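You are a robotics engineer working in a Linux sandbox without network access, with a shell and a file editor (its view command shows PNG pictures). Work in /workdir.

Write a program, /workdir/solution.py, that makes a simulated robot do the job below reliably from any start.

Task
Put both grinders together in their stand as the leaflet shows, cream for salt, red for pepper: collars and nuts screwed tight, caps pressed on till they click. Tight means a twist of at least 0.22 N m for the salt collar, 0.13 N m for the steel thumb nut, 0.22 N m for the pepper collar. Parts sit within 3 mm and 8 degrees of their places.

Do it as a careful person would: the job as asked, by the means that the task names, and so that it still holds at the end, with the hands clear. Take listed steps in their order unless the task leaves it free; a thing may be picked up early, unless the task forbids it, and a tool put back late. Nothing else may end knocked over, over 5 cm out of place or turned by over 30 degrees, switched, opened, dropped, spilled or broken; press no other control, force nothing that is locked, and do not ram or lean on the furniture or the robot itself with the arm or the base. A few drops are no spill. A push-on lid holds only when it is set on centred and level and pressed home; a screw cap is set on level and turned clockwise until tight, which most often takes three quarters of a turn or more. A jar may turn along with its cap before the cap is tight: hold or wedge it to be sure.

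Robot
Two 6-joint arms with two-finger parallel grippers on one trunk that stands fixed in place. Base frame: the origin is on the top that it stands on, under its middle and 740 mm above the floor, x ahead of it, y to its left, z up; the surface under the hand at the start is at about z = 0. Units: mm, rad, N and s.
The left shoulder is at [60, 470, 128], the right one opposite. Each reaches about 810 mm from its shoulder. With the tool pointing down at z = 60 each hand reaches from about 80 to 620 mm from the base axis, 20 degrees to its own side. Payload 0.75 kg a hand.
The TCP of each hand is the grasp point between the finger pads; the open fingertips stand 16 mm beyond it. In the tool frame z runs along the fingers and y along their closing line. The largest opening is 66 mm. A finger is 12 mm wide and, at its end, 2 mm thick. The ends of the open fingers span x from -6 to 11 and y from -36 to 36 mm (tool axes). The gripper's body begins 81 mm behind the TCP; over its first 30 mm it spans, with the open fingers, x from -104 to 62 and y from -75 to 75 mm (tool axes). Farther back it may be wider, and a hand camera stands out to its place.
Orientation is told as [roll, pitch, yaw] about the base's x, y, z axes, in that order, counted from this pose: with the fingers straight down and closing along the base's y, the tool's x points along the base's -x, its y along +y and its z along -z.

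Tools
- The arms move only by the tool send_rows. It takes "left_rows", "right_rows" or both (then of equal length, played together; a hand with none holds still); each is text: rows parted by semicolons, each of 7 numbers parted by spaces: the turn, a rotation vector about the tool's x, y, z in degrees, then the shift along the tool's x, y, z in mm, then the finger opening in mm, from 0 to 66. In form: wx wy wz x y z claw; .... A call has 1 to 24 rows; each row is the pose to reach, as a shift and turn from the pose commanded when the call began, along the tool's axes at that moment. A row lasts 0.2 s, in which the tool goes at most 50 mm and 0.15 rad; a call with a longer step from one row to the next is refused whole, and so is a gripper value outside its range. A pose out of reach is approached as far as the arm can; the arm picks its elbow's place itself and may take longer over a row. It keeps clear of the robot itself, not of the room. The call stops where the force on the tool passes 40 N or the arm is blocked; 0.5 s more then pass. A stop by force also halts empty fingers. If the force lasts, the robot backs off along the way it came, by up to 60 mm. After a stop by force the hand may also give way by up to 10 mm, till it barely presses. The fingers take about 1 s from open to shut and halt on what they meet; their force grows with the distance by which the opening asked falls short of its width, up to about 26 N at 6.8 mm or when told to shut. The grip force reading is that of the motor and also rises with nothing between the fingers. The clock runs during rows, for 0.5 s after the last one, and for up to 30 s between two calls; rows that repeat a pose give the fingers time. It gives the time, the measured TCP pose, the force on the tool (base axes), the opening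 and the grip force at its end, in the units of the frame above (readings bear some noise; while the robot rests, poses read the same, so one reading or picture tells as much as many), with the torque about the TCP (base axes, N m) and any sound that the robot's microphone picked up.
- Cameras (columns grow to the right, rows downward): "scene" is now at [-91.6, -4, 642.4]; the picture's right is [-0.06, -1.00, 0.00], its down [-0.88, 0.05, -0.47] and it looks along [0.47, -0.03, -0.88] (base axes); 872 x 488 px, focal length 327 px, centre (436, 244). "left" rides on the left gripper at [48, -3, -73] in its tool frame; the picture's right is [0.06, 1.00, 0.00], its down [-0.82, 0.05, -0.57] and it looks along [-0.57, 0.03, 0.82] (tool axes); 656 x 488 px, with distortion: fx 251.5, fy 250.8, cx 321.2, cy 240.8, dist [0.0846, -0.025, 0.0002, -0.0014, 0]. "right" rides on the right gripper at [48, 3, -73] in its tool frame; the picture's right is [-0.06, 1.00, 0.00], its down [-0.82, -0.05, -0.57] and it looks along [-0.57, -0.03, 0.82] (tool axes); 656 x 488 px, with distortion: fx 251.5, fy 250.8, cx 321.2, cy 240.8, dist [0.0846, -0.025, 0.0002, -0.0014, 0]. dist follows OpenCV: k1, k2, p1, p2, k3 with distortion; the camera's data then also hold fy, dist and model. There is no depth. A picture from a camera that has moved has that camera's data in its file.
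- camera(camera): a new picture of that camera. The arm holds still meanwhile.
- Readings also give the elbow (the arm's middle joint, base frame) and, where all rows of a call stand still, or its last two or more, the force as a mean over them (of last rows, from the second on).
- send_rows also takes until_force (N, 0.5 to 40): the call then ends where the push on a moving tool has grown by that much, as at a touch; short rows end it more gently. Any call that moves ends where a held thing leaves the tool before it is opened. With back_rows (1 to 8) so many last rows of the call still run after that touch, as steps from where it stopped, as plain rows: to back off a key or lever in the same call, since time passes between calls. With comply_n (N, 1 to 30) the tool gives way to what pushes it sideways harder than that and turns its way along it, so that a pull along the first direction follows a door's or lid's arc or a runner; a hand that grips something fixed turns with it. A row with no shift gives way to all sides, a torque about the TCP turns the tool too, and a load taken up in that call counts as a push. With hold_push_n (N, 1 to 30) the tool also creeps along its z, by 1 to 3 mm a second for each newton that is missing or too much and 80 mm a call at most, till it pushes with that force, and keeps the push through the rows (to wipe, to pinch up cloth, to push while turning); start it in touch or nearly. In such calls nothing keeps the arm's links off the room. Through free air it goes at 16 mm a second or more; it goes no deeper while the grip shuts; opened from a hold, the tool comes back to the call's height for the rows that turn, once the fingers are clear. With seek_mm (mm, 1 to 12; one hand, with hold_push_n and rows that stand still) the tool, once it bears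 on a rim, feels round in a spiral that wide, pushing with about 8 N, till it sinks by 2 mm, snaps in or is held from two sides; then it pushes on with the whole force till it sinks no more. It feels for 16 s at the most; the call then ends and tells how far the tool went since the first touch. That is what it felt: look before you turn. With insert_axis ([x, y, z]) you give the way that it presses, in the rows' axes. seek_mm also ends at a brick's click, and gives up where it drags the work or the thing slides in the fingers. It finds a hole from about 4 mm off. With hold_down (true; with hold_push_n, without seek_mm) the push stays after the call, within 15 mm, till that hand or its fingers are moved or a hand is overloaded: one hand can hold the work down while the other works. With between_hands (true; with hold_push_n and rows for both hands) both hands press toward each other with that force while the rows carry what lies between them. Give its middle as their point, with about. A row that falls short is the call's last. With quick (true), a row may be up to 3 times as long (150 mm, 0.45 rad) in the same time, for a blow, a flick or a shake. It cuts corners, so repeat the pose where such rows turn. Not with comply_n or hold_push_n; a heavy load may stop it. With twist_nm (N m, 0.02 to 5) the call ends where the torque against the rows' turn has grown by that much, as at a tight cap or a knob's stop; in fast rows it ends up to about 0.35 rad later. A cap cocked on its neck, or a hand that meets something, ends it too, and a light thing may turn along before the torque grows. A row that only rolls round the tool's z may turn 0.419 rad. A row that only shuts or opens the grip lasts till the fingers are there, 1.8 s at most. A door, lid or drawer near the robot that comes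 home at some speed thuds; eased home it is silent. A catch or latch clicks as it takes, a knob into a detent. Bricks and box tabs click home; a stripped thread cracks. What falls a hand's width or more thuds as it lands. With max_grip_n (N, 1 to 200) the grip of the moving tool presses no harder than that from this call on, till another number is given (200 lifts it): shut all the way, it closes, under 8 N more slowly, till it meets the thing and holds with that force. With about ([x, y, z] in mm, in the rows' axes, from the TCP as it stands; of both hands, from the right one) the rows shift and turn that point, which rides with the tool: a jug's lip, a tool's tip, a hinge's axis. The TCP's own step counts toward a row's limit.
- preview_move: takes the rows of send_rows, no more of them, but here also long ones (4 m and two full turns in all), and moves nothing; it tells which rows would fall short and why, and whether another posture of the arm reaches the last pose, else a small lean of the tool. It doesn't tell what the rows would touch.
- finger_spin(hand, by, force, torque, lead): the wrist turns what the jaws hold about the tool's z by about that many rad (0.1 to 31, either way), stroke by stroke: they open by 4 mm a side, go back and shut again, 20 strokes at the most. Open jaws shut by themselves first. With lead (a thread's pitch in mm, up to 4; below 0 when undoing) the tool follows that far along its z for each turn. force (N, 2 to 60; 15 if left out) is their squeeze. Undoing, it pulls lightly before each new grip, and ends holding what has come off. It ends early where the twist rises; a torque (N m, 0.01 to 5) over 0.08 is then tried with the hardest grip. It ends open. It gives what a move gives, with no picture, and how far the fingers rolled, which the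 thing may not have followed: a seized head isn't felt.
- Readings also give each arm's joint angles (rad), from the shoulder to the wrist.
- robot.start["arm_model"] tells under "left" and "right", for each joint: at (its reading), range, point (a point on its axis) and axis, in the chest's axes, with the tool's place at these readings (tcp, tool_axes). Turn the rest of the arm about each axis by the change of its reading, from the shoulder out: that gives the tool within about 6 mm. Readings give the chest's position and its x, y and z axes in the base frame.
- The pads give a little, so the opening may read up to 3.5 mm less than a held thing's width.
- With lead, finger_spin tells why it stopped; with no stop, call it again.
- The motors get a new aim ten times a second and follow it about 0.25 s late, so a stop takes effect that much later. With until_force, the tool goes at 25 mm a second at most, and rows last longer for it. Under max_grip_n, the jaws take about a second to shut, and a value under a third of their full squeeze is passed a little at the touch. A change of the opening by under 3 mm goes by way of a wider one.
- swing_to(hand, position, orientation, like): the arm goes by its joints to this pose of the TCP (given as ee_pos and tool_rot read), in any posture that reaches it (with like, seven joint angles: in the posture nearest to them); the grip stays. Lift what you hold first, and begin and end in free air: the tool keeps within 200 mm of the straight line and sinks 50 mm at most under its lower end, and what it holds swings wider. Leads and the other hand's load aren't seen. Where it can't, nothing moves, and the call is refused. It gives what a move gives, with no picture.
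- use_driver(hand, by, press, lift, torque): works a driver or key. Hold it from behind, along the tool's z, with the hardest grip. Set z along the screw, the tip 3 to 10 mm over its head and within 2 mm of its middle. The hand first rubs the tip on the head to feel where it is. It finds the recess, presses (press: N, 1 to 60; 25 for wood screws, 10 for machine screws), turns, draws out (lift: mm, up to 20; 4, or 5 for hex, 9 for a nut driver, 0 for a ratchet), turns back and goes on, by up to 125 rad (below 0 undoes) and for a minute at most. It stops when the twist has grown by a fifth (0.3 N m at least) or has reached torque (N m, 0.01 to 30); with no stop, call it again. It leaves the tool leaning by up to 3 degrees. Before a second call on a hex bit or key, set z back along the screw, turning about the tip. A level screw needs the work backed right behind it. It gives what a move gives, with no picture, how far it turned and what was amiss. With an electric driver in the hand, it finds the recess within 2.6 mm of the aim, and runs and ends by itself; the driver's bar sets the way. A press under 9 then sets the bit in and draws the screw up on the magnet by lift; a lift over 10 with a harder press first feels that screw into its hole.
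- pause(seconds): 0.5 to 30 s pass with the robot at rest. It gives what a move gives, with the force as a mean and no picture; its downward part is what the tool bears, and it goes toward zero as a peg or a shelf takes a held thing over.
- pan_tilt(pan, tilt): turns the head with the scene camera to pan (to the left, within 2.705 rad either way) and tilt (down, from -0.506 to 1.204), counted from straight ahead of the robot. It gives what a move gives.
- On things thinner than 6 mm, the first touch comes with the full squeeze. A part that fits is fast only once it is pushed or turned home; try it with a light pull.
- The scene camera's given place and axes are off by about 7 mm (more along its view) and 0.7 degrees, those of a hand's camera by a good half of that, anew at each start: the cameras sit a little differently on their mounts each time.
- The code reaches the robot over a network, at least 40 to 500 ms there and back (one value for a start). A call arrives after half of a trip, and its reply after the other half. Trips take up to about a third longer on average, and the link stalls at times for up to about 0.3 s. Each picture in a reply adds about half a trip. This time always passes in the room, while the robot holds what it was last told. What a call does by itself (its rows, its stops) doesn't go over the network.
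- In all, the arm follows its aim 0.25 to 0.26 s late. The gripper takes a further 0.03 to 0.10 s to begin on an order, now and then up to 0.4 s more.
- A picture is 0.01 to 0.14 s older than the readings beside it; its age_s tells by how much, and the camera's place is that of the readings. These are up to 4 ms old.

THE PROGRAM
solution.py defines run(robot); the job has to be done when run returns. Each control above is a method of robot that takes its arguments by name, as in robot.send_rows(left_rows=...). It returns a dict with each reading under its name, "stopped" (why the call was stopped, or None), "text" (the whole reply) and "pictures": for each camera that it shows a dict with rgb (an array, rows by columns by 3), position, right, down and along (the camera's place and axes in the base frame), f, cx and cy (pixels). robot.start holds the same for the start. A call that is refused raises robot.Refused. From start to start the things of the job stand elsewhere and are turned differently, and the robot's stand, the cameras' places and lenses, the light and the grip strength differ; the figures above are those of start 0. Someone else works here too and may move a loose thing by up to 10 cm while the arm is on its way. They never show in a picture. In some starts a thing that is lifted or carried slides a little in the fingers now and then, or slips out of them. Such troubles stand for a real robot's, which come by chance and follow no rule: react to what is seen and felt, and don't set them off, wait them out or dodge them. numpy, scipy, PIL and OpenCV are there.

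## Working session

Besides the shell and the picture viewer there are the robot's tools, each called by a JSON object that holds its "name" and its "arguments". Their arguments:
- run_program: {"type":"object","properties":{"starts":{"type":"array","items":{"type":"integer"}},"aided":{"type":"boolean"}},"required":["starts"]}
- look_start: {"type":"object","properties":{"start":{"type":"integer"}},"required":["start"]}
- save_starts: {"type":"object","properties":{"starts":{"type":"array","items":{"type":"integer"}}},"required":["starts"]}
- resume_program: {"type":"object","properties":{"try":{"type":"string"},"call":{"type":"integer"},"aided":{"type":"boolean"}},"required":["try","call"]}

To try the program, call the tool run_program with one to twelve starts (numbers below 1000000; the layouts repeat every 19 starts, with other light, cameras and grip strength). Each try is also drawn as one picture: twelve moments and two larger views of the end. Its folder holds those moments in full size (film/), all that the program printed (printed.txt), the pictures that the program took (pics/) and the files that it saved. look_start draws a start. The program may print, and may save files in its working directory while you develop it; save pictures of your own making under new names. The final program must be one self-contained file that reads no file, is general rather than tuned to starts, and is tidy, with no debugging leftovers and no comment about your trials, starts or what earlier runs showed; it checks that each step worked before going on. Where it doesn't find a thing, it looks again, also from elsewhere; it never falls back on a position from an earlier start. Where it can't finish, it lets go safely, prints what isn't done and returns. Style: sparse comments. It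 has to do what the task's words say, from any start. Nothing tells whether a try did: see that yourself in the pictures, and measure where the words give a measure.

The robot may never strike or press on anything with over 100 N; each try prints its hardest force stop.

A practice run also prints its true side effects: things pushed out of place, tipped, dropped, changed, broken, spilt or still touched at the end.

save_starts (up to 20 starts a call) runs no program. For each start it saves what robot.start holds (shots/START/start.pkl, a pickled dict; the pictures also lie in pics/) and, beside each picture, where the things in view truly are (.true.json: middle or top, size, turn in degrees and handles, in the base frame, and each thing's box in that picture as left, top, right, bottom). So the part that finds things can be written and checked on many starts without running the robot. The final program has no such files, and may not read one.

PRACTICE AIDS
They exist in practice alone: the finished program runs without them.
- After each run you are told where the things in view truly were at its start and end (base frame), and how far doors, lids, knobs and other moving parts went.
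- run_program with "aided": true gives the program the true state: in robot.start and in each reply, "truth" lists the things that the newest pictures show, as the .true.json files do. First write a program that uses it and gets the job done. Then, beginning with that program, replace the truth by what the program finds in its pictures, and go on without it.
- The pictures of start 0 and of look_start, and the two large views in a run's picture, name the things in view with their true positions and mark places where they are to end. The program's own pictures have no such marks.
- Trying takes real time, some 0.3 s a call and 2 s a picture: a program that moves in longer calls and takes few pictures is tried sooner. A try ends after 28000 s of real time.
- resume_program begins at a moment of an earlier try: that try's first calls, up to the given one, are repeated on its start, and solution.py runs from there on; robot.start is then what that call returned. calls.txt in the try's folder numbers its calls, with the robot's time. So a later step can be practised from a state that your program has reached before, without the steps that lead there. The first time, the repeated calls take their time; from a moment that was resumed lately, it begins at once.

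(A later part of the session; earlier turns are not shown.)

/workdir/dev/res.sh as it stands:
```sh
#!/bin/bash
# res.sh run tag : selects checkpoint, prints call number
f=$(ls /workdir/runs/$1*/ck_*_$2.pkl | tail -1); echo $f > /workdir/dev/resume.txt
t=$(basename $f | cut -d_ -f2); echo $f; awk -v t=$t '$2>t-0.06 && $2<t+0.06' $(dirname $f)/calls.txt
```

```bash
cd /workdir; cat src/a_vision.py
```

```text
"""Assembles the salt and the pepper grinder in their stand, in the leaflet's order.

Every part is a body of revolution, so it is found and measured by fitting its outline to the
hand cameras' pictures. The same fits calibrate the arms, whose readings are some degrees off.
Units: mm, rad, N. Poses are 4 x 4 matrices in the base frame.
"""
import re

import cv2
import numpy as np
from scipy.optimize import linear_sum_assignment
from scipy.spatial.transform import Rotation

cv2.setNumThreads(1)
X, Y, Z = np.eye(3)
DOWN = np.diag([-1., 1, -1])
norm = np.linalg.norm

# Edge circles (radius, height) and solid tubes (inner radius, outer radius, bottom, top).
SHAPES = {
    'plate': ([], [(0, 85, 0, 12)]),
    'well': ([(32.9, 12), (32.8, 29.5), (26.9, 28), (26.9, 12.3)], [(27, 32.8, 12, 29.5)]),
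    'jar': ([(26, .8), (26, 59.5), (16.8, 77.8), (14.7, 77.8)], [(0, 26, 0, 59.5), (0, 16.8, 59.5, 78)]),
    'seal': ([(24.4, 3.5), (18.1, 3.3)], [(18.1, 24.4, 0, 3.5)]),
    'collar': ([(25.3, 0), (25.4, 16.2), (20.5, 20.5), (16.3, 20.3), (2.7, 58)],
               [(0, 25.35, 0, 16.2), (16.3, 20.5, 16.2, 20.4), (0, 2.85, 16.2, 60)]),
    'spring': ([(5.6, 1), (5.6, 9), (4.1, 9.5)], [(4.1, 5.7, 0, 9.6)]),
    'ring': ([(14.9, 0), (15, 12.6), (9.1, 12.2)], [(9.1, 15, 0, 12.6)]),
    'cone': ([(8.6, 13.4), (3.8, 13.2)], [(3.8, 8.6, 7, 13.4)]),
    'head': ([(25.35, 0), (24.7, 30.4), (16.3, 34), (14.2, 34), (3.2, 29.8)],
             [(3.2, 25.35, 0, 30), (14.2, 16.3, 30, 34)]),
    'washer': ([(8.9, .2), (8.9, 3.8), (3.7, .2), (3.7, 3.8)], [(3.7, 8.9, 0, 3.9)]),
    'nut': ([(10.5, .5), (10.4, 10.1), (3.15, 10.2)], [(3.15, 10.3, 0, 10.2)]),
    'cap': ([(20.4, 0), (20.5, 19.7)], [(0, 20.5, 0, 19.7), (0, 18.7, 19.7, 22.3)]),
}
# Hues as log(red / green), log(blue / green), and how far they may stray.
HUES = {'cream': (.08, -.17, .3), 'red': (1., -.15, .5), 'orange': (.8, -.8, .45), 'grey': (.02, 0, .3),
        'wood': (.42, -.4, .33), 'salt': (.2, -.07, .3), 'pepper': (.08, -.1, .35)}

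# Given place and axes of each hand's camera in its tool frame.
MOUNTS = {'left': ([48, -3, -73], [[.058, -.8167, -.5742], [.9983, .0475, .0334], [0, -.5751, .8181]]),
          'right': ([48, 3, -72.3], [[-.0608, -.8166, -.574], [.9981, -.0498, -.0349], [0, -.575, .8181]])}
# Corners of a finger in the tool frame, y counted from half the opening; the first two are its tip.
FINGER = np.array([[8.16, .23, 17.52], [-1.79, -.14, 16.47], [-24.4, 6.24, -44.53], [-26, 8, -56], [0, 60, -70],
                   [28, 60, -42], [28, 22, -42], [17.95, 24.97, -34.6]])
TIP = 17.


def turn(vector):
    return cv2.Rodrigues(np.asarray(vector, float))[0]


def turn_of(R):
    return Rotation.from_matrix(R).as_rotvec()


def onto(a, b):
    """The shortest turn from one direction to another."""
    normal = np.cross(a, b)
    return turn(normal * np.arctan2(norm(normal), a @ b) / max(norm(normal), 1e-9))


def pose(position=(0, 0, 0), R=np.eye(3)):
    T = np.eye(4)
    T[:3, :3], T[:3, 3] = R, position
    return T


def inverse(T):
    return pose(-T[:3, :3].T @ T[:3, 3], T[:3, :3].T)


def apply(T, points):
    return points @ T[:3, :3].T + T[:3, 3]


def gap(T, origin):
    """Shift and turn, in base axes, that lead from origin to T."""
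    return np.r_[T[:3, 3] - origin[:3, 3], turn_of(T[:3, :3] @ origin[:3, :3].T)]


def moved(T, step):
    return pose(T[:3, 3] + step[:3], turn(step[3:]) @ T[:3, :3])


def shifted(T, shift):
    return pose(T[:3, 3] + shift, T[:3, :3])


def grid(*axes):
    return np.stack(np.meshgrid(*axes, indexing='ij'), -1).reshape(-1, len(axes)).astype(float)


def span(reach, step):
    n = int(round(reach / step))
    return np.arange(-n, n + 1) * step


class Body:
    """A part: the middle of its foot and its axis."""

    def __init__(self, kind, hue, at=(0, 0, 0), axis=Z):
        self.kind, self.hue, self.at, self.axis = kind, hue, np.array(at, float), np.array(axis, float)
        self.circles, self.tubes = SHAPES[kind]
        self.radius = max(tube[1] for tube in self.tubes)
        self.height = max(tube[3] for tube in self.tubes)

    def copy(self, at=None, axis=None):
        return Body(self.kind, self.hue, self.at if at is None else at, self.axis if axis is None else axis)

    def carried(self, T):
        return self.copy(apply(T, self.at), T[:3, :3] @ self.axis)

    def point(self, height):
        return self.at + height * self.axis

    def spokes(self, angles):
        u = np.cross(self.axis, X if abs(self.axis[0]) < .9 else Y)
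        u /= norm(u)
        return np.outer(np.cos(angles), u) + np.outer(np.sin(angles), np.cross(self.axis, u))


def hidden(points, eye, bodies):
    """Which points a body screens from the eye."""
    out = np.zeros(len(points), bool)
    rays = eye - points
    for body in bodies:
        rel = points - body.at
        z, dz = rel @ body.axis, rays @ body.axis
        dz = np.where(abs(dz) < 1e-6, 1e-6, dz)
        r, dr = rel - np.outer(z, body.axis), rays - np.outer(dz, body.axis)
        a, b, c = (dr * dr).sum(1) + 1e-9, (r * dr).sum(1), (r * r).sum(1)
        for inner, outer, bottom, top in body.tubes:
            ta, tb = (bottom + .4 - z) / dz, (top - .4 - z) / dz
            t0, t1 = np.maximum(np.minimum(ta, tb), 0), np.minimum(np.maximum(ta, tb), 1)
            near, first, last = ((a * t + 2 * b) * t + c for t in (np.clip(-b / a, t0, t1), t0, t1))
            out |= (t1 > t0) & (near < (outer - .4) ** 2) & (np.maximum(first, last) > (inner and inner + .4) ** 2)
    return out


class View:
    """A picture with the pose of its camera."""

    def __init__(self, picture):
        self.given = pose(picture['position'],
                          Rotation.from_matrix(np.c_[picture['right'], picture['down'], picture['along']]).as_matrix())
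        self.T = self.given
        self.focal = np.array([picture['f'], picture.get('fy', picture['f'])])
        self.centre = np.array([picture['cx'], picture['cy']])
        self.lens = picture.get('dist', np.zeros(5))[:4]
        self.image = cv2.GaussianBlur(picture['rgb'], (0, 0), .6)
        self.mask = np.ones(self.image.shape[:2], np.uint8)
        self.mask[5:-5, 5:-5] = 0
        soft = cv2.GaussianBlur(picture['rgb'].astype(np.float32), (0, 0), 1.1)
        gx, gy = cv2.Sobel(soft, -1, 1, 0, scale=1 / 8), cv2.Sobel(soft, -1, 0, 1, scale=1 / 8)
        xx, yy, xy = (gx * gx).sum(2), (gy * gy).sum(2), (gx * gy).sum(2)
        self.grain = max(float(np.sqrt(np.median(xx + yy))), .6)
        # Direction of the edges as a doubled angle, its length saturating with contrast.
        self.flow = (np.dstack([xx - yy, 2 * xy]) / (xx + yy + (4 * self.grain) ** 2)[..., None] * 127 + 128).astype(np.uint8)

    @property
    def eye(self):
        return self.T[:3, 3]

    def pixels(self, local):
        z = np.maximum(local[..., 2], 1)
        x, y = local[..., 0] / z, local[..., 1] / z
        k1, k2, p1, p2 = self.lens
        rr = np.minimum(x * x + y * y, 2.8)
        bulge = 1 + rr * (k1 + rr * k2)
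        return np.stack([x * bulge + 2 * p1 * x * y + p2 * (rr + 2 * x * x),
                         y * bulge + 2 * p2 * x * y + p1 * (rr + 2 * y * y)], -1) * self.focal + self.centre

    def project(self, points):
        return self.pixels((points - self.eye) @ self.T[:3, :3])

    def shows(self, uv):
        uv = np.clip(uv, 0, np.array(self.mask.shape[::-1]) - 1).astype(int)
        return self.mask[uv[..., 1], uv[..., 0]] == 0

    def sample(self, uv, image=None):
        """Values at a two-dimensional array of pixels."""
        image = self.image if image is None else image
        return cv2.remap(image, uv.astype(np.float32), None, cv2.INTER_LINEAR, borderMode=cv2.BORDER_REPLICATE).astype(np.float32)

    def mask_fingers(self, mount, opening):
        cover = np.zeros_like(self.mask)
        for side in (-1, 1):
            corners = (FINGER + Y * opening / 2) * [1, side, 1]
            rim = np.concatenate([np.linspace(a, b, 8) for a, b in zip(corners, np.roll(corners, -1, 0))])
            cv2.fillPoly(cover, [self.pixels(apply(inverse(mount), rim)).round().astype(np.int32)], 1)
        self.mask |= cv2.dilate(cover, np.ones((7, 7), np.uint8))
        self.mask[380:] = 1

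    def outline(self, bodies, others=(), pitch=3., clip=True):
        """Visible edge points of the bodies and the edges' directions there."""
        points, tangents = [], []
        for body in bodies:
            sight = self.eye - body.point(body.height / 2)
            density = self.focal[0] / norm(sight) / pitch
            for radius, height in body.circles:
                n = int(np.clip(2 * np.pi * radius * density, 8, 240 / pitch))
                spokes = body.spokes(np.arange(n) * 2 * np.pi / n)
                points.append(body.point(height) + radius * spokes)
                tangents.append(np.cross(body.axis, spokes))
            aside = sight - (sight @ body.axis) * body.axis
            far = norm(aside)
            for _, radius, bottom, top in body.tubes:
                n = min(int((top - bottom - 2) * density * far / norm(sight)), 20)
                if far > 1.3 * radius and n > 1:
                    for side in (-1, 1):
                        spoke = turn(body.axis * side * np.arccos(radius / far)) @ aside / far
                        points.append(body.at + radius * spoke + np.outer(np.linspace(bottom + 1, top - 1, n), body.axis))
                        tangents.append(np.tile(body.axis, (n, 1)))
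        points, tangents = np.concatenate(points), np.concatenate(tangents)
        keep = ~hidden(points, self.eye, [*bodies, *others])
        if clip:
            keep &= self.shows(self.project(points))
        return points[keep], tangents[keep]

    def normals(self, points, tangents):
        uv = self.project(points)
        along = self.project(points + .05 * tangents) - uv
        along /= norm(along, axis=1)[:, None] + 1e-9
        return uv, along, along[:, ::-1] * [1, -1]

    def agreement(self, points, tangents, shifts):
        """For each shift of the points: how well the picture's edges follow them, and how many show."""
        if not len(points):
            return np.zeros((2, len(shifts)))
        nx, ny = self.normals(points, tangents)[2].T
        R = self.T[:3, :3]
        uv = self.pixels(((points - self.eye) @ R).astype(np.float32) + (shifts @ R).astype(np.float32)[:, None])
        flow, seen = (self.sample(uv, self.flow) - 127.5) / 127, self.shows(uv)
        return np.array([((flow[..., 0] * (nx * nx - ny * ny) + flow[..., 1] * 2 * nx * ny) * seen).sum(1), seen.sum(1)])

    def edges(self, points, tangents, reach):
        """Pixels from each point to the edge beside it, that edge's weight, and pixels per mm."""
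        uv, along, across = self.normals(points, tangents)
        steps = np.arange(-reach - 1.5, reach + 1.6, .5)
        line = uv[:, None] + steps[:, None] * across[:, None]
        profile = sum(self.sample(line + k * along[:, None]) for k in (-1.2, 0, 1.2)) / 3
        slope, steps = norm(profile[:, 4:] - profile[:, :-4], axis=2) / 2, steps[2:-2]
        peaks = (slope[:, 1:-1] >= slope[:, :-2]) & (slope[:, 1:-1] > slope[:, 2:])
        k = np.argmax(peaks * np.sqrt(slope[:, 1:-1]) * np.exp(-(steps[1:-1] / reach) ** 2), 1) + 1
        a, b, c = (slope[np.arange(len(k)), k + i] for i in (-1, 0, 1))
        offset = steps[k] + np.clip(.25 * (a - c) / np.minimum(a - 2 * b + c, -1e-6), -.5, .5)
        rate = np.stack([((self.project(points + .05 * e) - uv) * across).sum(1) / .05 for e in (X, Y, Z)], 1)
        return offset, np.clip(b / self.grain / 6 - .2, 0, 1) * peaks.any(1), rate

    def colour(self, body):
        """Median colour of the body's widest upper face, or None where it is out of sight."""
        inner, outer, _, top = max(body.tubes, key=lambda tube: tube[1])
        inner = max([inner] + [tube[1] for tube in body.tubes if tube[3] > top and tube[1] < outer - 3])
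        spokes = body.spokes(np.arange(24) * np.pi / 12)
        uv = self.project(body.point(top) + (inner + outer) / 2 * spokes)
        uv = uv[self.shows(uv)]
        return np.median(self.sample(uv[None])[0], 0) + 4 if len(uv) > 3 else None


def off_colour(views, body):
    """0 where the body shows its own hue, growing with the difference."""
    colours = [c for c in (view.colour(body) for view in views) if c is not None]
    if not colours:
        return 1.
    r, g, b = np.median(colours, 0)
    red, blue, slack = HUES[body.hue]
    return max(np.hypot(np.log(r / g) - red, np.log(b / g) - blue) / slack - 1, 0)


def match(views, bodies, shifts, others=(), pitch=4.):
    """Score, up to 1, of the bodies at each of these shifts."""
    total = sum(view.agreement(*view.outline(bodies, others, pitch, clip=False), shifts) for view in views)
    return total[0] / (np.maximum(total[1], .6 * total[1].max()) + 8)


def fit(views, bodies, spread, lean=1e-4, others=(), reaches=(3, 2, 2, 1.5, 1.5), start=np.zeros(3)):
    """Moves the bodies as one onto the pictures' edges, starting from the shift `start`.

    spread (mm, three values or a covariance) and lean (rad) tell how far they may be off.
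    Returns the new bodies, the share of their outline that was found, and the information on the shift.
    """
    prior = np.eye(6) / lean ** 2
    prior[:3, :3] = np.linalg.inv(spread) if np.ndim(spread) == 2 else np.diag(1. / np.square(spread))
    pivot = bodies[0].point(bodies[0].height / 2)
    state, found, H = np.r_[start, 0, 0, 0.], 0., np.zeros((6, 6))

    def placed():
        T = moved(pose(pivot), state) @ pose(-pivot)
        return [body.carried(T) for body in bodies]

    for reach in reaches:
        rows = []
        for view in views:
            points, tangents = view.outline(placed(), others)
            if len(points):
                offset, weight, rate = view.edges(points, tangents, reach)
                rows.append(np.c_[offset, weight, rate, np.cross(points - pivot - state[:3], rate)])
        if not rows:
            return bodies, 0., H[:3, :3]
        rows = np.concatenate(rows)
        offset, weight, A, step = rows[:, 0], rows[:, 1], rows[:, 2:], np.zeros(6)
        for _ in range(3):
            w = weight / (1 + ((offset - A @ step) / (reach / 3)) ** 2)
            H = A.T @ (A * w[:, None])
            step = np.linalg.solve(H + prior, A.T @ (w * offset) - prior @ state)
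        state = state + step
        found = (weight * np.exp(-.5 * ((offset - A @ step) / .7) ** 2)).sum() / (len(rows) + 6)
    return placed(), found, H[:3, :3]


def sight(views, body, reach, depth=0., others=()):
    """Looks for the body within reach of where it is thought to be; returns it, its score and information."""
    step = float(np.clip(reach / 10, 1, 2))
    shifts = grid(span(reach, step), span(reach, step), [-depth, 0, depth] if depth > 3 else [0])
    start = shifts[np.argmax(match(views, [body], shifts, others))]
    (body,), score, information = fit(views, [body], (reach, reach, max(depth, .2)), others=others, start=start)
    return body, score - off_colour(views, body), information


def search(views, body, low, high, levels, others=(), count=4):
    """The likeliest places of the body within a rectangle, best first, as (score, body)."""
    step = 1.5 if body.radius < 12 else 2.5
    shifts = grid(span(21, step), span(21, step), [0])
    peaks = []
    for at in grid(*(np.arange(a + 20, b + 20, 42) for a, b in zip(low, high)), levels):
        near = [view for view in views if view.shows(view.project(at + grid([-20, 20], [-20, 20], [0]))).any()]
        if near:
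            scores = match(near, [body.copy(at)], shifts, pitch=5)
            peak = body.copy(at + shifts[scores.argmax()])
            if all(norm((peak.at - other.at)[:2]) > .8 * (body.radius + other.radius) for other in others):
                peaks.append((scores.max() - off_colour(near, peak), peak))
    found = []
    for _, peak in sorted(peaks, key=lambda item: -item[0]):
        if all(norm((peak.at - other.at)[:2]) > body.radius for _, other in found):
            (peak,), score, _ = fit(views, [peak], (3, 3, 8), others=others)
            found.append((score - off_colour(views, peak), peak))
            if len(found) == count:
                break
    return sorted(found, key=lambda item: -item[0])


def find_mount(view, mount, opening):
    """The camera's true pose in the tool frame, from the edges of the fingers in its picture."""
    points, tangents, dark = [], [], []
    for side in (-1, 1):
        corners = (FINGER + Y * opening / 2) * [1, side, 1]
        for a, b, shares in ((0, 1, np.linspace(.2, .8, 8)), (1, 2, np.linspace(.05, .9, 30)), (0, 7, np.linspace(.05, .85, 20))):
            edge = corners[b] - corners[a]
            points += [corners[a] + share * edge for share in shares]
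            tangents += [edge / norm(edge)] * len(shares)
            dark += [side if b == 7 else -side] * len(shares)
    points, tangents = np.array(points), np.array(tangents)
    view.T = mount
    light, across = np.log(view.image.sum(2, dtype=np.float32) + 30), 1.5 * view.normals(points, tangents)[2]
    shifts = grid(span(9, .75), span(9, .75), span(10.5, .75))
    uv = view.project(points - shifts[:, None])
    contrast = (view.sample(uv + across, light) - view.sample(uv - across, light)) * dark
    state = np.r_[shifts[np.clip(contrast, -.3, .3).mean(1).argmax()], 0, 0, 0]
    prior = np.diag([1 / 3 ** 2] * 3 + [1 / .004 ** 2] * 3)
    for reach in (3, 2, 2, 1.5, 1.5):
        view.T = moved(mount, state)
        offset, weight, rate = view.edges(points, tangents, reach)
        A = -np.c_[rate, np.cross(points - view.eye, rate)]
        w = 4 * weight / (1 + (4 * offset / reach) ** 2)
        state = state + np.linalg.solve(A.T @ (A * w[:, None]) + prior, A.T @ (w * offset) - prior @ state)
    return moved(mount, state), np.mean((abs(offset) < .8) & (weight > .3))


def identify(views, bodies, low, high, levels, others=(), least=.3):
    """Searches for several bodies at once, so that each place goes to the one that fits it best."""
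    places, table = [], {}
    for i, body in enumerate(bodies):
        for score, found in search(views, body, low, high, levels, others):
            j = next((j for j, place in enumerate(places) if norm((place.at - found.at)[:2]) < .8 * (place.radius + found.radius)), len(places))
            if j == len(places):
                places.append(found)
            if score > table.get((i, j), (least,))[0]:
                table[i, j] = score, found
    gains = np.zeros((len(bodies), len(places)))
    for key, (score, _) in table.items():
        gains[key] = score - least
    chosen = dict(zip(*linear_sum_assignment(gains, maximize=True)))
    return [table.get((i, chosen.get(i)), (0, None)) for i in range(len(bodies))]
```

```bash
cd /workdir; ls -d runs/020*; for d in runs/020*; do echo $d $(ls $d/ck_* | sed 's/.*ck_//' | sort -n | tail -3); done; dev/res.sh 020_start16 saltnutdown; dev/res.sh 020_start16 saltnut
```

```text
runs/020_start13
runs/020_start14
runs/020_start15
runs/020_start16
runs/020_start18
runs/020_start19
runs/020_start20
runs/020_start21
runs/020_start22
runs/020_start23
runs/020_start24
runs/020_start25
runs/020_start13 712.4_saltnutdown.pkl 914.1_saltnut.pkl 947.5_peppernutdown.pkl
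runs/020_start14 703.5_pepperwasher.pkl 1026.2_saltnutdown.pkl 1226.1_saltnut.pkl
runs/020_start15 85.8_survey.pkl
runs/020_start16 622.6_pepperwasher.pkl 640.3_saltnutdown.pkl 831.0_saltnut.pkl
runs/020_start18 881.8_pepperwasher.pkl 911.3_saltnutdown.pkl 1150.5_saltnut.pkl
runs/020_start19 1558.2_saltcap.pkl 1584.2_peppercapdown.pkl 1593.9_peppercap.pkl
runs/020_start20 702.6_pepperwasher.pkl 721.9_saltnutdown.pkl 914.0_saltnut.pkl
runs/020_start21 820.2_pepperwasher.pkl 844.1_saltnutdown.pkl 1070.4_saltnut.pkl
runs/020_start22 614.5_pepperwasher.pkl 630.8_saltnutdown.pkl 831.3_saltnut.pkl
runs/020_start23 139.6_saltjar.pkl 192.0_pepperjar.pkl 227.0_saltseal.pkl
runs/020_start24 695.9_pepperwasher.pkl 715.3_saltnutdown.pkl 942.6_saltnut.pkl
runs/020_start25 701.2_pepperwasher.pkl 732.7_saltnutdown.pkl 944.2_saltnut.pkl
/workdir/runs/020_start16/ck_640.3_saltnutdown.pkl
587 640.3 s send_rows
/workdir/runs/020_start16/ck_831.0_saltnut.pkl
735 831.0 s send_rows
736 831.0 s preview_move
```

{"name": "resume_program", "arguments": {"try": "020_start16", "call": 587}}

```text
start 16: the program ran to its end; ended at 1351 s after 553 calls; force stops 0; side effects: none; picture: runs/021_start16/film.png
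truly, at the start (base frame, mm): grinder stand middle [180.0, -20.0, 15.0], turned -90.0 degrees; rock salt jar middle [243.0, 310.0, 43.0], turned -90.0 degrees; jar seal middle [148.0, 309.0, 13.0], turned -90.0 degrees; burr spring middle [59.0, 151.0, 9.0], turned -90.0 degrees; ring burr middle [134.0, 151.0, 11.0], turned -90.0 degrees; cone burr middle [95.0, 191.0, 11.0], turned -90.0 degrees; salt twist head middle [244.0, 154.0, 21.0], turned -90.0 degrees; nylon washer middle [58.0, 231.0, 13.0], turned -90.0 degrees; peppercorn jar middle [255.0, -341.0, 43.0], turned -90.0 degrees; jar seal middle [160.0, -342.0, 13.0], turned -90.0 degrees; burr spring middle [69.0, -184.0, 9.0], turned -90.0 degrees; ring burr middle [144.0, -184.0, 11.0], turned -90.0 degrees; cone burr middle [106.0, -224.0, 11.0], turned -90.0 degrees; pepper twist head middle [254.0, -185.0, 21.0], turned -90.0 degrees; nylon washer middle [69.0, -264.0, 13.0], turned -90.0 degrees; salt collar middle [243.0, 232.0, 34.0], turned -90.0 degrees
truly, at the end (base frame, mm): grinder stand middle [180.0, -17.0, 15.0], turned -90.0 degrees; rock salt jar middle [188.0, 34.0, 51.0], turned 179.0 degrees; salt twist head middle [187.0, 34.0, 112.0], turned -162.0 degrees; peppercorn jar middle [187.0, -69.0, 51.0], turned -139.0 degrees; jar seal middle [187.0, -70.0, 76.0], turned -167.0 degrees; pepper twist head middle [187.0, -69.0, 112.0], turned 39.0 degrees; nylon washer middle [187.0, -68.0, 128.0], turned 40.0 degrees; salt collar middle [188.0, 34.0, 108.0], turned 7.0 degrees; salt dust cap middle [187.0, 34.0, 137.0], turned -90.0 degrees; pepper collar middle [187.0, -69.0, 108.0], turned -23.0 degrees; steel thumb nut middle [187.0, -69.0, 135.0], turned -46.0 degrees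; pepper dust cap middle [187.0, -69.0, 137.0], turned -87.0 degrees; pepper parts tray middle [164.0, -264.0, 6.0], turned -90.0 degrees; salt parts tray middle [153.0, 232.0, 6.0], turned -90.0 degrees; grinder leaflet middle [448.0, -44.0, 133.0], turned -82.0 degrees; blue napkin middle [465.0, 555.0, 22.0], its own corners [[455.0, 601.0, 1.0], [364.0, 583.0, 27.0], [410.0, 517.0, 1.0], [545.0, 565.0, 31.0]], 25% lying open
salt []
pepper []
```

```bash
cd /workdir; grep -v -E "preview|  go|  bear" runs/021_start16/notes.txt | cut -c1-220 | head -220
```

```text
644 turn 1.44 [  0.3  -0.1 122.5] F [0.5 1.6 6.8] T [-7.0 -2.0 -2.0] 19.20 False
648 measure salt nut [  0.1   0.1 124.0] ax[-0.1 -0.4] 0.74 group 0.56 [ 0.0 -0.8  0.0] seat 118
651 regrip 19.80 [-1.0  0.2 21.0]
656 turn 2.90 [  0.1  -0.5 122.0] F [1.1 0.5 7.8] T [ 2.0 -3.0  2.0] 19.30 False
659 measure salt nut [  0.2  -0.4 122.8] ax[-0.3 -0.8] 0.78 group 0.57 [ 0.0  0.8 -2.4] seat 118
663 regrip 20.00 [-0.9  0.1 20.3]
667 turn 2.90 [  0.1  -1.7 122.2] F [ 0.4 -1.7  2.2] T [ 0.0 12.0  1.0] 20.00 False
671 measure salt nut [  0.0  -0.1 122.5] ax[-0.2 -0.3] 0.75 group 0.55 [ 0.0 -0.8 -0.8] seat 118
672 regrip 19.30 [-0.8  0.5 19.3]
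677 turn 2.89 [  0.7  -0.3 121.4] F [1.0 0.5 8.6] T [6.0 3.0 3.0] 19.20 False
681 measure salt nut [  0.1  -0.1 122.2] ax[-0.4 -0.2] 0.74 group 0.56 [ 0.0  0.0 -0.8] seat 118
682 regrip 19.90 [-1.0  0.6 18.8]
687 turn 2.89 [  0.8  -0.9 121.3] F [ 0.3 -0.3  6.9] T [-6.0  5.0  2.0] 19.90 False
691 measure salt nut [  0.2  -0.4 121.4] ax[-0.2 -0.5] 0.74 group 0.52 [ 0.0  0.8 -2.4] seat 118
693 regrip 19.80 [-0.5  0.2 20.2]
697 turn 2.90 [ -0.2   0.9 120.0] F [ 1.3 -0.8  4.8] T [  4.0 -12.0   2.0] 19.30 False
701 measure salt nut [ -0.0   0.0 121.1] ax[-0.5  0.1] 0.72 group 0.61 [-0.8  0.0 -0.8] seat 118
705 regrip 20.00 [ 0.1 -0.2 19.7]
710 turn 2.89 [  0.2   1.5 120.7] F [ 0.5 -2.0  5.8] T [ 8.0 -2.0 -1.0] 19.90 False
714 measure salt nut [  0.2   0.1 120.7] ax[-0.6 -0.3] 0.70 group 0.58 [ 0.0  0.8 -0.8] seat 118
716 regrip 19.80 [-0.6  0.8 20.0]
720 turn 2.90 [  1.4  -1.1 120.2] F [ 0.7 -1.5  4.6] T [-9.0  4.0  3.0] 19.80 False
724 measure salt nut [  0.3  -0.1 120.4] ax[-0.4 -0.4] 0.74 group 0.51 [ 0.0  0.0 -1.6] seat 118
725 regrip 19.40 [-1.6  1.1 20.2]
732 turn 2.90 [  1.8  -1.8 119.5] F [-0.2  0.5  3.6] T [-7.0  0.0  1.0] 19.30 False
736 measure salt nut [  0.2   0.1 120.1] ax[-0.7 -0.4] 0.72 group 0.58 [ 0.0 -0.8  0.0] seat 118
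737 regrip 20.00 [-0.9  0.7 19.9]
743 turn 2.90 [  1.5  -1.2 119.4] F [ 0.7 -0.5  8.8] T [10.0  5.0  2.0] 20.00 False
747 measure salt nut [  0.3   0.0 119.4] ax[-0.8 -0.6] 0.75 group 0.53 [ 0.0  0.0 -1.6] seat 118
748 regrip 19.30 [-1.2  1.2 19.7]
754 turn 2.88 [  1.6  -0.2 118.3] F [0.3 0.7 2.7] T [-7.0 11.0  3.0] 19.20 False
758 measure salt nut [  0.2   0.1 119.0] ax[-0.7 -0.6] 0.73 group 0.57 [ 0.0  0.0 -0.8] seat 118
760 regrip 20.00 [-1.0  1.2 19.4]
767 turn 2.89 [  0.9  -0.9 118.7] F [ 0.0 -1.3  0.0] T [13.0  8.0  5.0] 20.00 False
771 measure salt nut [  0.0   0.1 118.7] ax[-0.5 -0.7] 0.71 group 0.62 [ 0.8  0.8 -0.8] seat 118
773 regrip 19.80 [-1.0  0.0 20.7]
780 turn 2.89 [ -0.6  -0.3 117.2] F [ 0.1 -0.3  5.1] T [-7.0 -4.0  3.0] 19.20 False
784 measure salt nut [  0.2  -0.0 118.5] ax[-1.2 -0.7] 0.73 group 0.55 [-0.8  0.8 -0.8] seat 118
785 regrip 20.00 [-1.2  0.8 19.2]
792 STOP stopped in row 23 (left hand): the torque grew by the amount asked; the commanded pose is  F [-0.1  1.3 -0.6] T [-3.0  1.0 -4.0]
793 turn 2.75 [  1.3  -0.6 117.4] F [-0.1 -0.5  0.0] T [ 7.0 -3.0  1.0] 19.90 True
797 measure salt nut [  0.3  -0.1 117.7] ax[-0.8 -0.6] 0.69 group 0.54 [ 0.0  0.0 -1.6] seat 118
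807 steady [-0.3  0.2  2.1] 0.61 [ 1.3  0.0  2.8  0.0 -1.2  0.0]
809 steady [ 0.6 -0.5 -0.3] 0.60 [ 1.3  0.2  2.6  0.0 -1.2  0.1]
813 steadied 49.80 [-0.2  3.2  0.3] [-0.2 -0.2 -0.7]
813 CK saltsteady
818 measure salt nut [  0.1   0.3 115.5] ax[0.9 1.0] 0.61 group 0.50 [ 0.0 -0.8 -2.4] seat 118
818 MISHAP the nut does not show
837 measure salt nut [  0.0   0.2 119.1] ax[-1.2  0.6] 0.63 group 0.58 [-0.8  0.0 -2.4] seat 118
840 measure salt nut [  0.5  -0.1 118.0] ax[-0.1 -1.5] 0.72 group 0.57 [ 0.0  0.0 -2.4] seat 118
844 regrip 19.30 [-1.7 -0.8 17.6]
847 STOP stopped in row 3 (left hand): the torque grew by the amount asked; the commanded pose is n F [ 0.7 -1.2  0.2] T [ 2.0  2.0 -3.0]
848 turn 0.21 [  2.2  -0.7 117.4] F [ 0.1 -0.6 -1.0] T [ 9.0 -4.0 -1.0] 19.20 True
851 measure salt nut [  0.2  -0.1 117.9] ax[-0.9 -0.6] 0.74 group 0.57 [ 0.8  0.0 -0.8] seat 118
861 steady [-0.2  0.1  2.4] 0.58 [ 1.3  0.0  2.8  0.0 -1.2  0.0]
863 steady [ 0.2 -0.1 -0.6] 0.59 [ 1.3  0.2  2.6  0.0 -1.2  0.0]
867 steadied 49.60 [-0.8  2.7 -0.6] [ 0.5 -0.6 -0.9]
867 CK saltsteady
872 measure salt nut [  0.1   0.3 115.6] ax[1.0 0.7] 0.64 group 0.49 [ 0.0 -0.8 -2.4] seat 118
872 MISHAP the nut does not show
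892 measure salt nut [  0.1   0.1 119.2] ax[-0.9  0.1] 0.61 group 0.58 [-0.8  0.8 -1.6] seat 118
894 measure salt nut [  0.4  -0.1 118.0] ax[-0.1 -1.5] 0.69 group 0.57 [ 0.0  0.0 -2.4] seat 118
898 regrip 19.90 [ 0.2 -0.8 18.5]
902 STOP stopped in row 4 (left hand): the torque grew by the amount asked; the commanded pose is n F [ 0.4 -0.6 -0.2] T [ 3.0  3.0 -2.0]
903 turn 0.38 [  1.4   1.3 116.8] F [ 0.8 -0.5 -2.1] T [ 4.0 -2.0 -3.0] 19.30 True
905 measure salt nut [  0.1   0.1 117.9] ax[-0.9 -0.4] 0.73 group 0.57 [-0.8  0.8  0.0] seat 118
916 steady [0.2 0.4 2.1] 0.62 [ 1.3  0.0  2.8  0.0 -1.2  0.0]
918 steady [-0.2 -0.3 -0.2] 0.64 [ 1.3  0.2  2.6 -0.0 -1.2  0.0]
921 steadied 49.70 [-0.6  3.0  0.8] [ 0.2 -0.7 -0.7]
921 CK saltsteady
927 measure salt nut [ -0.1   0.2 117.0] ax[0.2 0.7] 0.62 group 0.44 [ 0.8 -1.6  0.0] seat 118
931 regrip 19.30 [-0.2  0.2 20.4]
935 STOP stopped in row 7 (right hand): the torque grew by the amount asked; the commanded pose is  F [1.1 2.3 1.5] T [-12.0   3.0  -4.0]
936 tighten 0.23 F [-0.9 -2.8 -0.5] T [ 2.0 -1.0 -5.0] 19.40 True
954 measure salt nut [  0.2   0.1 118.8] ax[-1.1  0.0] 0.64 group 0.59 [-1.6  0.0 -1.6] seat 118
957 CK saltnut
960 pick pepper nut [  70.1 -341.1    4.0] [ 0.3 -0.8  0.1] 0.52 yaw 1.31 lean 0.20
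964 gripped 19.30 miss [ 0.3 -0.9 -0.8] seen [ 0.5 -0.3 -0.1] in hand [-0.9 -0.1 18.9] 0.54
970    foot [0.3 0.3 2.7] for 2 F 1.60
970    foot [ 0.5  0.2 -0.3] for -1 F 6.50
970 set down [ 253.4 -182.6    3.7] [ 252.9 -182.8    4.0]
975 pick pepper nut [ 253.4 -182.6    4.0] [ 0.0  0.6 -0.1] 0.77 yaw -0.00 lean 0.00
978 gripped 19.20 miss [0.2 0.7 0.3] seen [ 0.1 -0.1  0.2] in hand [-0.8 -0.1 16.8] 0.62
981 inspect far 19.20 in hand [-1.1 -0.5 16.8] ax[-0.1  0.0] 0.60 target [-0.3 -0.5  0.1] 0.47
984 inspect near 19.20 in hand [-1.1 -0.4 16.8] ax[-0.1  0.0] 0.69 target [-0.1 -0.3  0.2] 0.42
984    off [0.0 0.7 0.0] 132.32 probe 0
985    off [-0.5 -1.1  0.0] 130.71 probe 0
986    off [ 0.3 -0.6  0.0] 130.53 probe 0
986    foot [  0.2  -0.4 125.4] for 123 F 0.90
987    foot [  0.7   0.1 123.8] for 119 F 10.50
987 peck nut [  0.7   0.1 123.8] rest 123.80
987 CK peppernutdown
991 turn 1.44 [ -0.3  -2.4 118.8] F [1.8 3.1 9.3] T [1.0 2.0 3.0] 19.20 False
995 measure pepper nut [  0.1   0.1 125.1] ax[-0.5 -0.4] 0.64 group 0.40 [ 0.0 -2.4  1.6] seat 118
998 regrip 20.00 [-1.1  0.1 19.2]
1002 turn 2.88 [  1.1   0.4 124.6] F [0.7 2.4 5.0] T [-10.0  10.0   2.0] 20.00 False
1006 measure pepper nut [  0.1   0.0 124.3] ax[-0.8 -0.8] 0.59 group 0.42 [ 0.8  0.0 -0.8] seat 118
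1007 regrip 19.60 [-0.2 -0.2 19.9]
1012 turn 2.89 [  0.4   1.3 123.3] F [0.2 1.3 5.8] T [-4.0  4.0  6.0] 19.20 False
1016 measure pepper nut [  0.1   0.0 124.5] ax[-0.4 -0.8] 0.58 group 0.38 [ 0.0 -0.8  0.0] seat 118
1020 regrip 20.00 [ 0.0 -0.2 19.4]
1025 turn 2.89 [  0.6   1.7 124.0] F [0.3 1.4 6.3] T [-11.0   1.0   2.0] 20.00 False
1029 measure pepper nut [  0.0  -0.2 122.4] ax[ 0.1 -0.0] 0.58 group 0.41 [ 0.0  0.0 -1.6] seat 118
1031 regrip 19.80 [-0.6 -0.1 19.6]
1036 turn 2.89 [  0.2  -0.5 121.3] F [-0.1 -0.3  6.2] T [ 8.0 -4.0 -1.0] 19.20 False
1039 measure pepper nut [  0.1  -0.0 123.3] ax[-0.5  0.1] 0.64 group 0.39 [-0.8 -1.6  0.8] seat 118
1043 regrip 20.00 [-0.5 -0.8 22.6]
1048 turn 2.89 [ -0.6   0.8 121.5] F [0.9 0.1 3.6] T [ 9.0 -5.0  1.0] 19.90 False
1052 measure pepper nut [  0.2  -0.2 122.4] ax[-0.6 -0.1] 0.61 group 0.41 [-0.8  0.0 -0.8] seat 118
1054 regrip 19.80 [-0.4  0.5 20.4]
1059 turn 2.89 [  0.8   0.5 120.7] F [-0.2  1.4  0.2] T [-10.0  15.0  -1.0] 19.30 False
1063 measure pepper nut [  0.1  -0.4 121.7] ax[-0.4 -0.2] 0.61 group 0.39 [ 0.0  0.0 -0.8] seat 118
1067 regrip 19.90 [ 1.1  0.1 22.3]
1072 turn 2.90 [  1.5   2.7 121.4] F [ 0.1 -0.4 -0.4] T [-11.0   1.0   3.0] 19.90 False
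1076 measure pepper nut [ -0.1  -0.2 121.8] ax[-0.8  0.4] 0.63 group 0.42 [0.0 0.8 0.0] seat 118
1078 regrip 19.90 [-1.4  0.9 18.8]
1081 turn 2.90 [  1.4  -1.3 121.0] F [-0.2  1.5  5.3] T [2.0 1.0 5.0] 19.30 False
1085 measure pepper nut [ -0.0  -0.1 121.2] ax[-0.5  1.3] 0.56 group 0.40 [ 0.0 -1.6  0.0] seat 118
1087 regrip 19.90 [-0.5  0.1 19.0]
1091 turn 2.88 [  1.0   2.2 120.5] F [-0.5  0.5  5.8] T [-7.0 -2.0  6.0] 19.80 False
1095 measure pepper nut [  0.1  -0.1 121.7] ax[-0.9  1.0] 0.59 group 0.39 [0.0 0.0 0.8] seat 118
1098 regrip 19.80 [-1.1  0.1 20.4]
1102 turn 2.89 [  0.3  -0.3 121.4] F [-0.7 -1.1  4.0] T [2.0 5.0 3.0] 19.30 False
1106 measure pepper nut [ -0.4  -0.2 121.0] ax[-0.4 -1.1] 0.63 group 0.43 [ 0.8  0.0 -1.6] seat 118
1109 regrip 19.80 [-0.8  0.6 20.6]
1113 turn 2.90 [  1.4   1.0 120.0] F [ 0.3 -0.4  7.6] T [-6.0 -4.0  3.0] 19.80 False
1117 measure pepper nut [ -0.3  -0.2 120.1] ax[-0.4 -0.9] 0.57 group 0.41 [ 0.0  0.8 -1.6] seat 118
1118 regrip 19.90 [-1.6 -0.2 19.7]
1126 turn 2.90 [  0.0  -1.2 118.8] F [1.3 2.3 9.3] T [-6.0 -2.0  1.0] 19.90 False
1130 measure pepper nut [ -0.2  -0.2 119.9] ax[-1.0 -1.3] 0.56 group 0.42 [ 0.0 -0.8 -1.6] seat 118
1133 regrip 19.40 [ 0.8  0.0 21.4]
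1140 turn 2.89 [  0.7   2.1 119.2] F [-1.4 -2.0  3.8] T [ 8.0 -5.0  2.0] 19.40 False
1144 measure pepper nut [ -0.1  -0.1 119.0] ax[-0.8 -1.1] 0.56 group 0.43 [-0.8  0.8 -1.6] seat 118
1148 regrip 20.00 [-0.3  0.5 20.5]
1155 turn 2.89 [  1.5   1.0 118.2] F [ 0.4  0.2 10.6] T [-6.0  1.0  4.0] 20.00 False
1158 measure pepper nut [ -0.1  -0.1 119.0] ax[-0.5 -1.4] 0.59 group 0.42 [ 0.0  0.0 -0.8] seat 118
1160 regrip 19.50 [-0.2  0.5 20.1]
1163 STOP stopped in row 4 (right hand): the torque grew by the amount asked; the commanded pose is  F [ 0.5 -0.5  0.2] T [ 5.0 -4.0 -6.0]
1164 turn 0.25 [ -1.0  -0.6 118.1] F [-0.2 -0.6 -0.6] T [-8.0 -7.0  3.0] 19.20 True
1166 measure pepper nut [ -0.2  -0.0 119.0] ax[-0.3 -1.9] 0.58 group 0.41 [-0.8 -0.8 -0.8] seat 118
1176 steady [1.5 6.7 4.9] 0.46 [ 1.3 -0.0  2.9  0.0 -1.2 -0.0]
1178 steady [-1.7 -5.3 -2.7] 0.46 [ 1.3  0.2  2.7  0.0 -1.2 -0.0]
1182 steadied 49.50 [0.1 1.5 1.7] [ 0.5  0.1 -0.8]
1182 CK peppersteady
1186 measure pepper nut [ -0.2  -0.3 119.5] ax[ 0.1 -1.0] 0.68 group 0.45 [ 0.0 -0.8  1.6] seat 118
1190 regrip 19.60 [ 0.7  0.1 15.3]
1198 tighten 0.87 F [ 0.1 -3.5 -2.8] T [11.0  6.0 21.0] 19.30 False
1202 measure pepper nut [ -0.1  -0.0 118.0] ax[-1.8  0.0] 0.65 group 0.58 [ 0.0  0.0 -1.6] seat 118
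1205 regrip 19.70 [-1.8  0.4 21.3]
1212 STOP stopped in row 22 (left hand): the held thing left the tool; the commanded pose is now the F [ 0.1 -1.9  3.8] T [ 9.0  2.0 -3.0]
1212 MISHAP the nut slipped out of the fingers
1232 measure pepper nut [  0.1   0.1 118.5] ax[-0.8 -0.0] 0.61 group 0.46 [-0.8  1.6 -1.6] seat 118
1234 measure pepper nut [ -0.1  -0.1 119.3] ax[-0.8 -2.4] 0.65 group 0.43 [ 0.0 -0.8  0.0] seat 118
1239 regrip 19.40 [-0.2  0.5 20.1]
1242 STOP stopped in row 3 (right hand): the torque grew by the amount asked; the commanded pose is  F [-0.3 -1.1  0.5] T [ 4.0 -2.0  2.0]
1242 turn 0.05 [ -0.7   1.3 118.9] F [-0.2 -0.1  0.5] T [-6.0 -3.0 -1.0] 19.40 True
1245 measure pepper nut [ -0.1  -0.0 118.9] ax[-0.4 -2.2] 0.61 group 0.41 [-0.8  0.0 -1.6] seat 118
1255 steady [1.5 7.0 4.8] 0.47 [ 1.2 -0.0  2.9 -0.0 -1.2 -0.0]
1257 steady [-1.9 -5.1 -3.1] 0.36 [ 1.3  0.2  2.7  0.0 -1.2 -0.0]
1261 steadied 49.40 [-0.1 -1.9  1.1] [ 0.1  0.4 -0.5]
1261 CK peppersteady
1265 measure pepper nut [ -0.2  -0.0 118.0] ax[-0.4  0.8] 0.70 group 0.59 [ 0.0  0.0 -0.8] seat 118
1269 regrip 19.90 [-1.0 -0.0 23.3]
1273 STOP stopped in row 12 (left hand): the torque grew by the amount asked; the commanded pose is  F [ 1.0 -3.1  4.1] T [8.0 3.0 0.0]
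1274 tighten 0.38 F [-1.2  2.5 -4.6] T [-13.0  -7.0   5.0] 19.30 True
1291 measure pepper nut [  0.1   0.2 118.5] ax[-0.7 -0.7] 0.61 group 0.49 [-0.8  0.8 -1.6] seat 118
1294 CK peppernut
1296 pick salt cap [154.5 232.3   4.0] [ 0.0  0.3 -0.0] 0.85 yaw -0.00 lean 0.00
1300 gripped 38.80 miss [-0.8  0.5 -0.5] seen [-0.4  1.0 -0.1] in hand [ 0.9  0.0 22.6] 0.81
1304 inspect far 38.80 in hand [ 0.9  0.1 22.9] ax[-0.8  0.1] 0.76 target [0.9 0.5 0.0] 0.62
1306 inspect near 38.80 in hand [ 1.0 -0.0 22.7] ax[-0.8  0.2] 0.69 target [-1.7 -0.2  0.0] 0.38
1306    off [1.7 1.6 0.0] 125.81 probe 0
1307    off [ 0.3 -0.8  0.0] 124.78 probe 0
1308    off [-0.9  0.7  0.0] 123.53 probe 0
1310    foot [  0.1  -0.9 120.9] for 118 F -0.20
1310    foot [ -0.0  -0.4 116.7] for 114 F 3.20
1311    foot [  0.5  -1.5 114.7] for 113.68 F 1.80
1312    foot [  0.5  -0.5 114.6] for 110.68 F 5.00
1313 SOUND ['heard: snap']
1313    foot [  0.9  -0.7 113.1] for 107.68 F 11.80
1313 peck cap [  0.9  -0.7 113.1] rest 117
1313 CK saltcapdown
1317 measure salt cap [ -0.1  -0.1 114.0] ax[-0.1  0.3] 0.79 group 0.62 [ 1.6  0.0 -4.0] seat 114
1320 CK saltcap
1322 pick pepper cap [ 169.0 -262.0    4.0] [-0.1 -0.4 -0.1] 0.83 yaw -0.00 lean 0.00
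1325 gripped 38.90 miss [-0.5  0.3 -1.0] seen [-0.1  0.4  0.2] in hand [ 0.9 -0.0 21.4] 0.81
1328 inspect far 38.90 in hand [ 0.9 -0.1 21.6] ax[-0.1  0.2] 0.66 target [-0.1 -0.3  0.2] 0.44
1331 inspect near 38.90 in hand [ 1.0 -0.1 21.7] ax[-0.3  0.2] 0.66 target [-1.2  0.2 -0.1] 0.36
1331    off [0.9 0.6 0.0] 127.54 probe 0
1332    off [-0.2 -1.2  0.0] 126.09 probe 0
1333    off [-0.4 -0.4  0.0] 125.79 probe 0
1333    foot [ -1.5   0.3 119.3] for 118 F -0.10
1334    foot [ -1.5   0.7 116.8] for 114 F 5.90
1335    foot [ -1.0   0.6 116.7] for 113.75 F 5.30
1336    foot [ -0.8   1.6 115.3] for 110.75 F 13.70
1336 peck cap [ -0.8   1.6 115.3] rest 117
1336 CK peppercapdown
1340 measure pepper cap [ -0.3   0.7 115.0] ax[ 0.9 -1.1] 0.56 group 0.42 [ 0.0  0.8 -3.2] seat 114
1344 press 12 [  3.9   1.5 137.8] [ 0.5 -0.7 13.3] False
1345 SOUND ['heard: snap']
1346 press 20 [  6.2  -0.7 135.5] [-0.4 -1.1 16.3] True
1348 measure pepper cap [  0.4  -0.1 113.4] ax[-0.2 -0.0] 0.65 group 0.49 [ 1.6 -0.8 -2.4] seat 114
1351 CK peppercap
```

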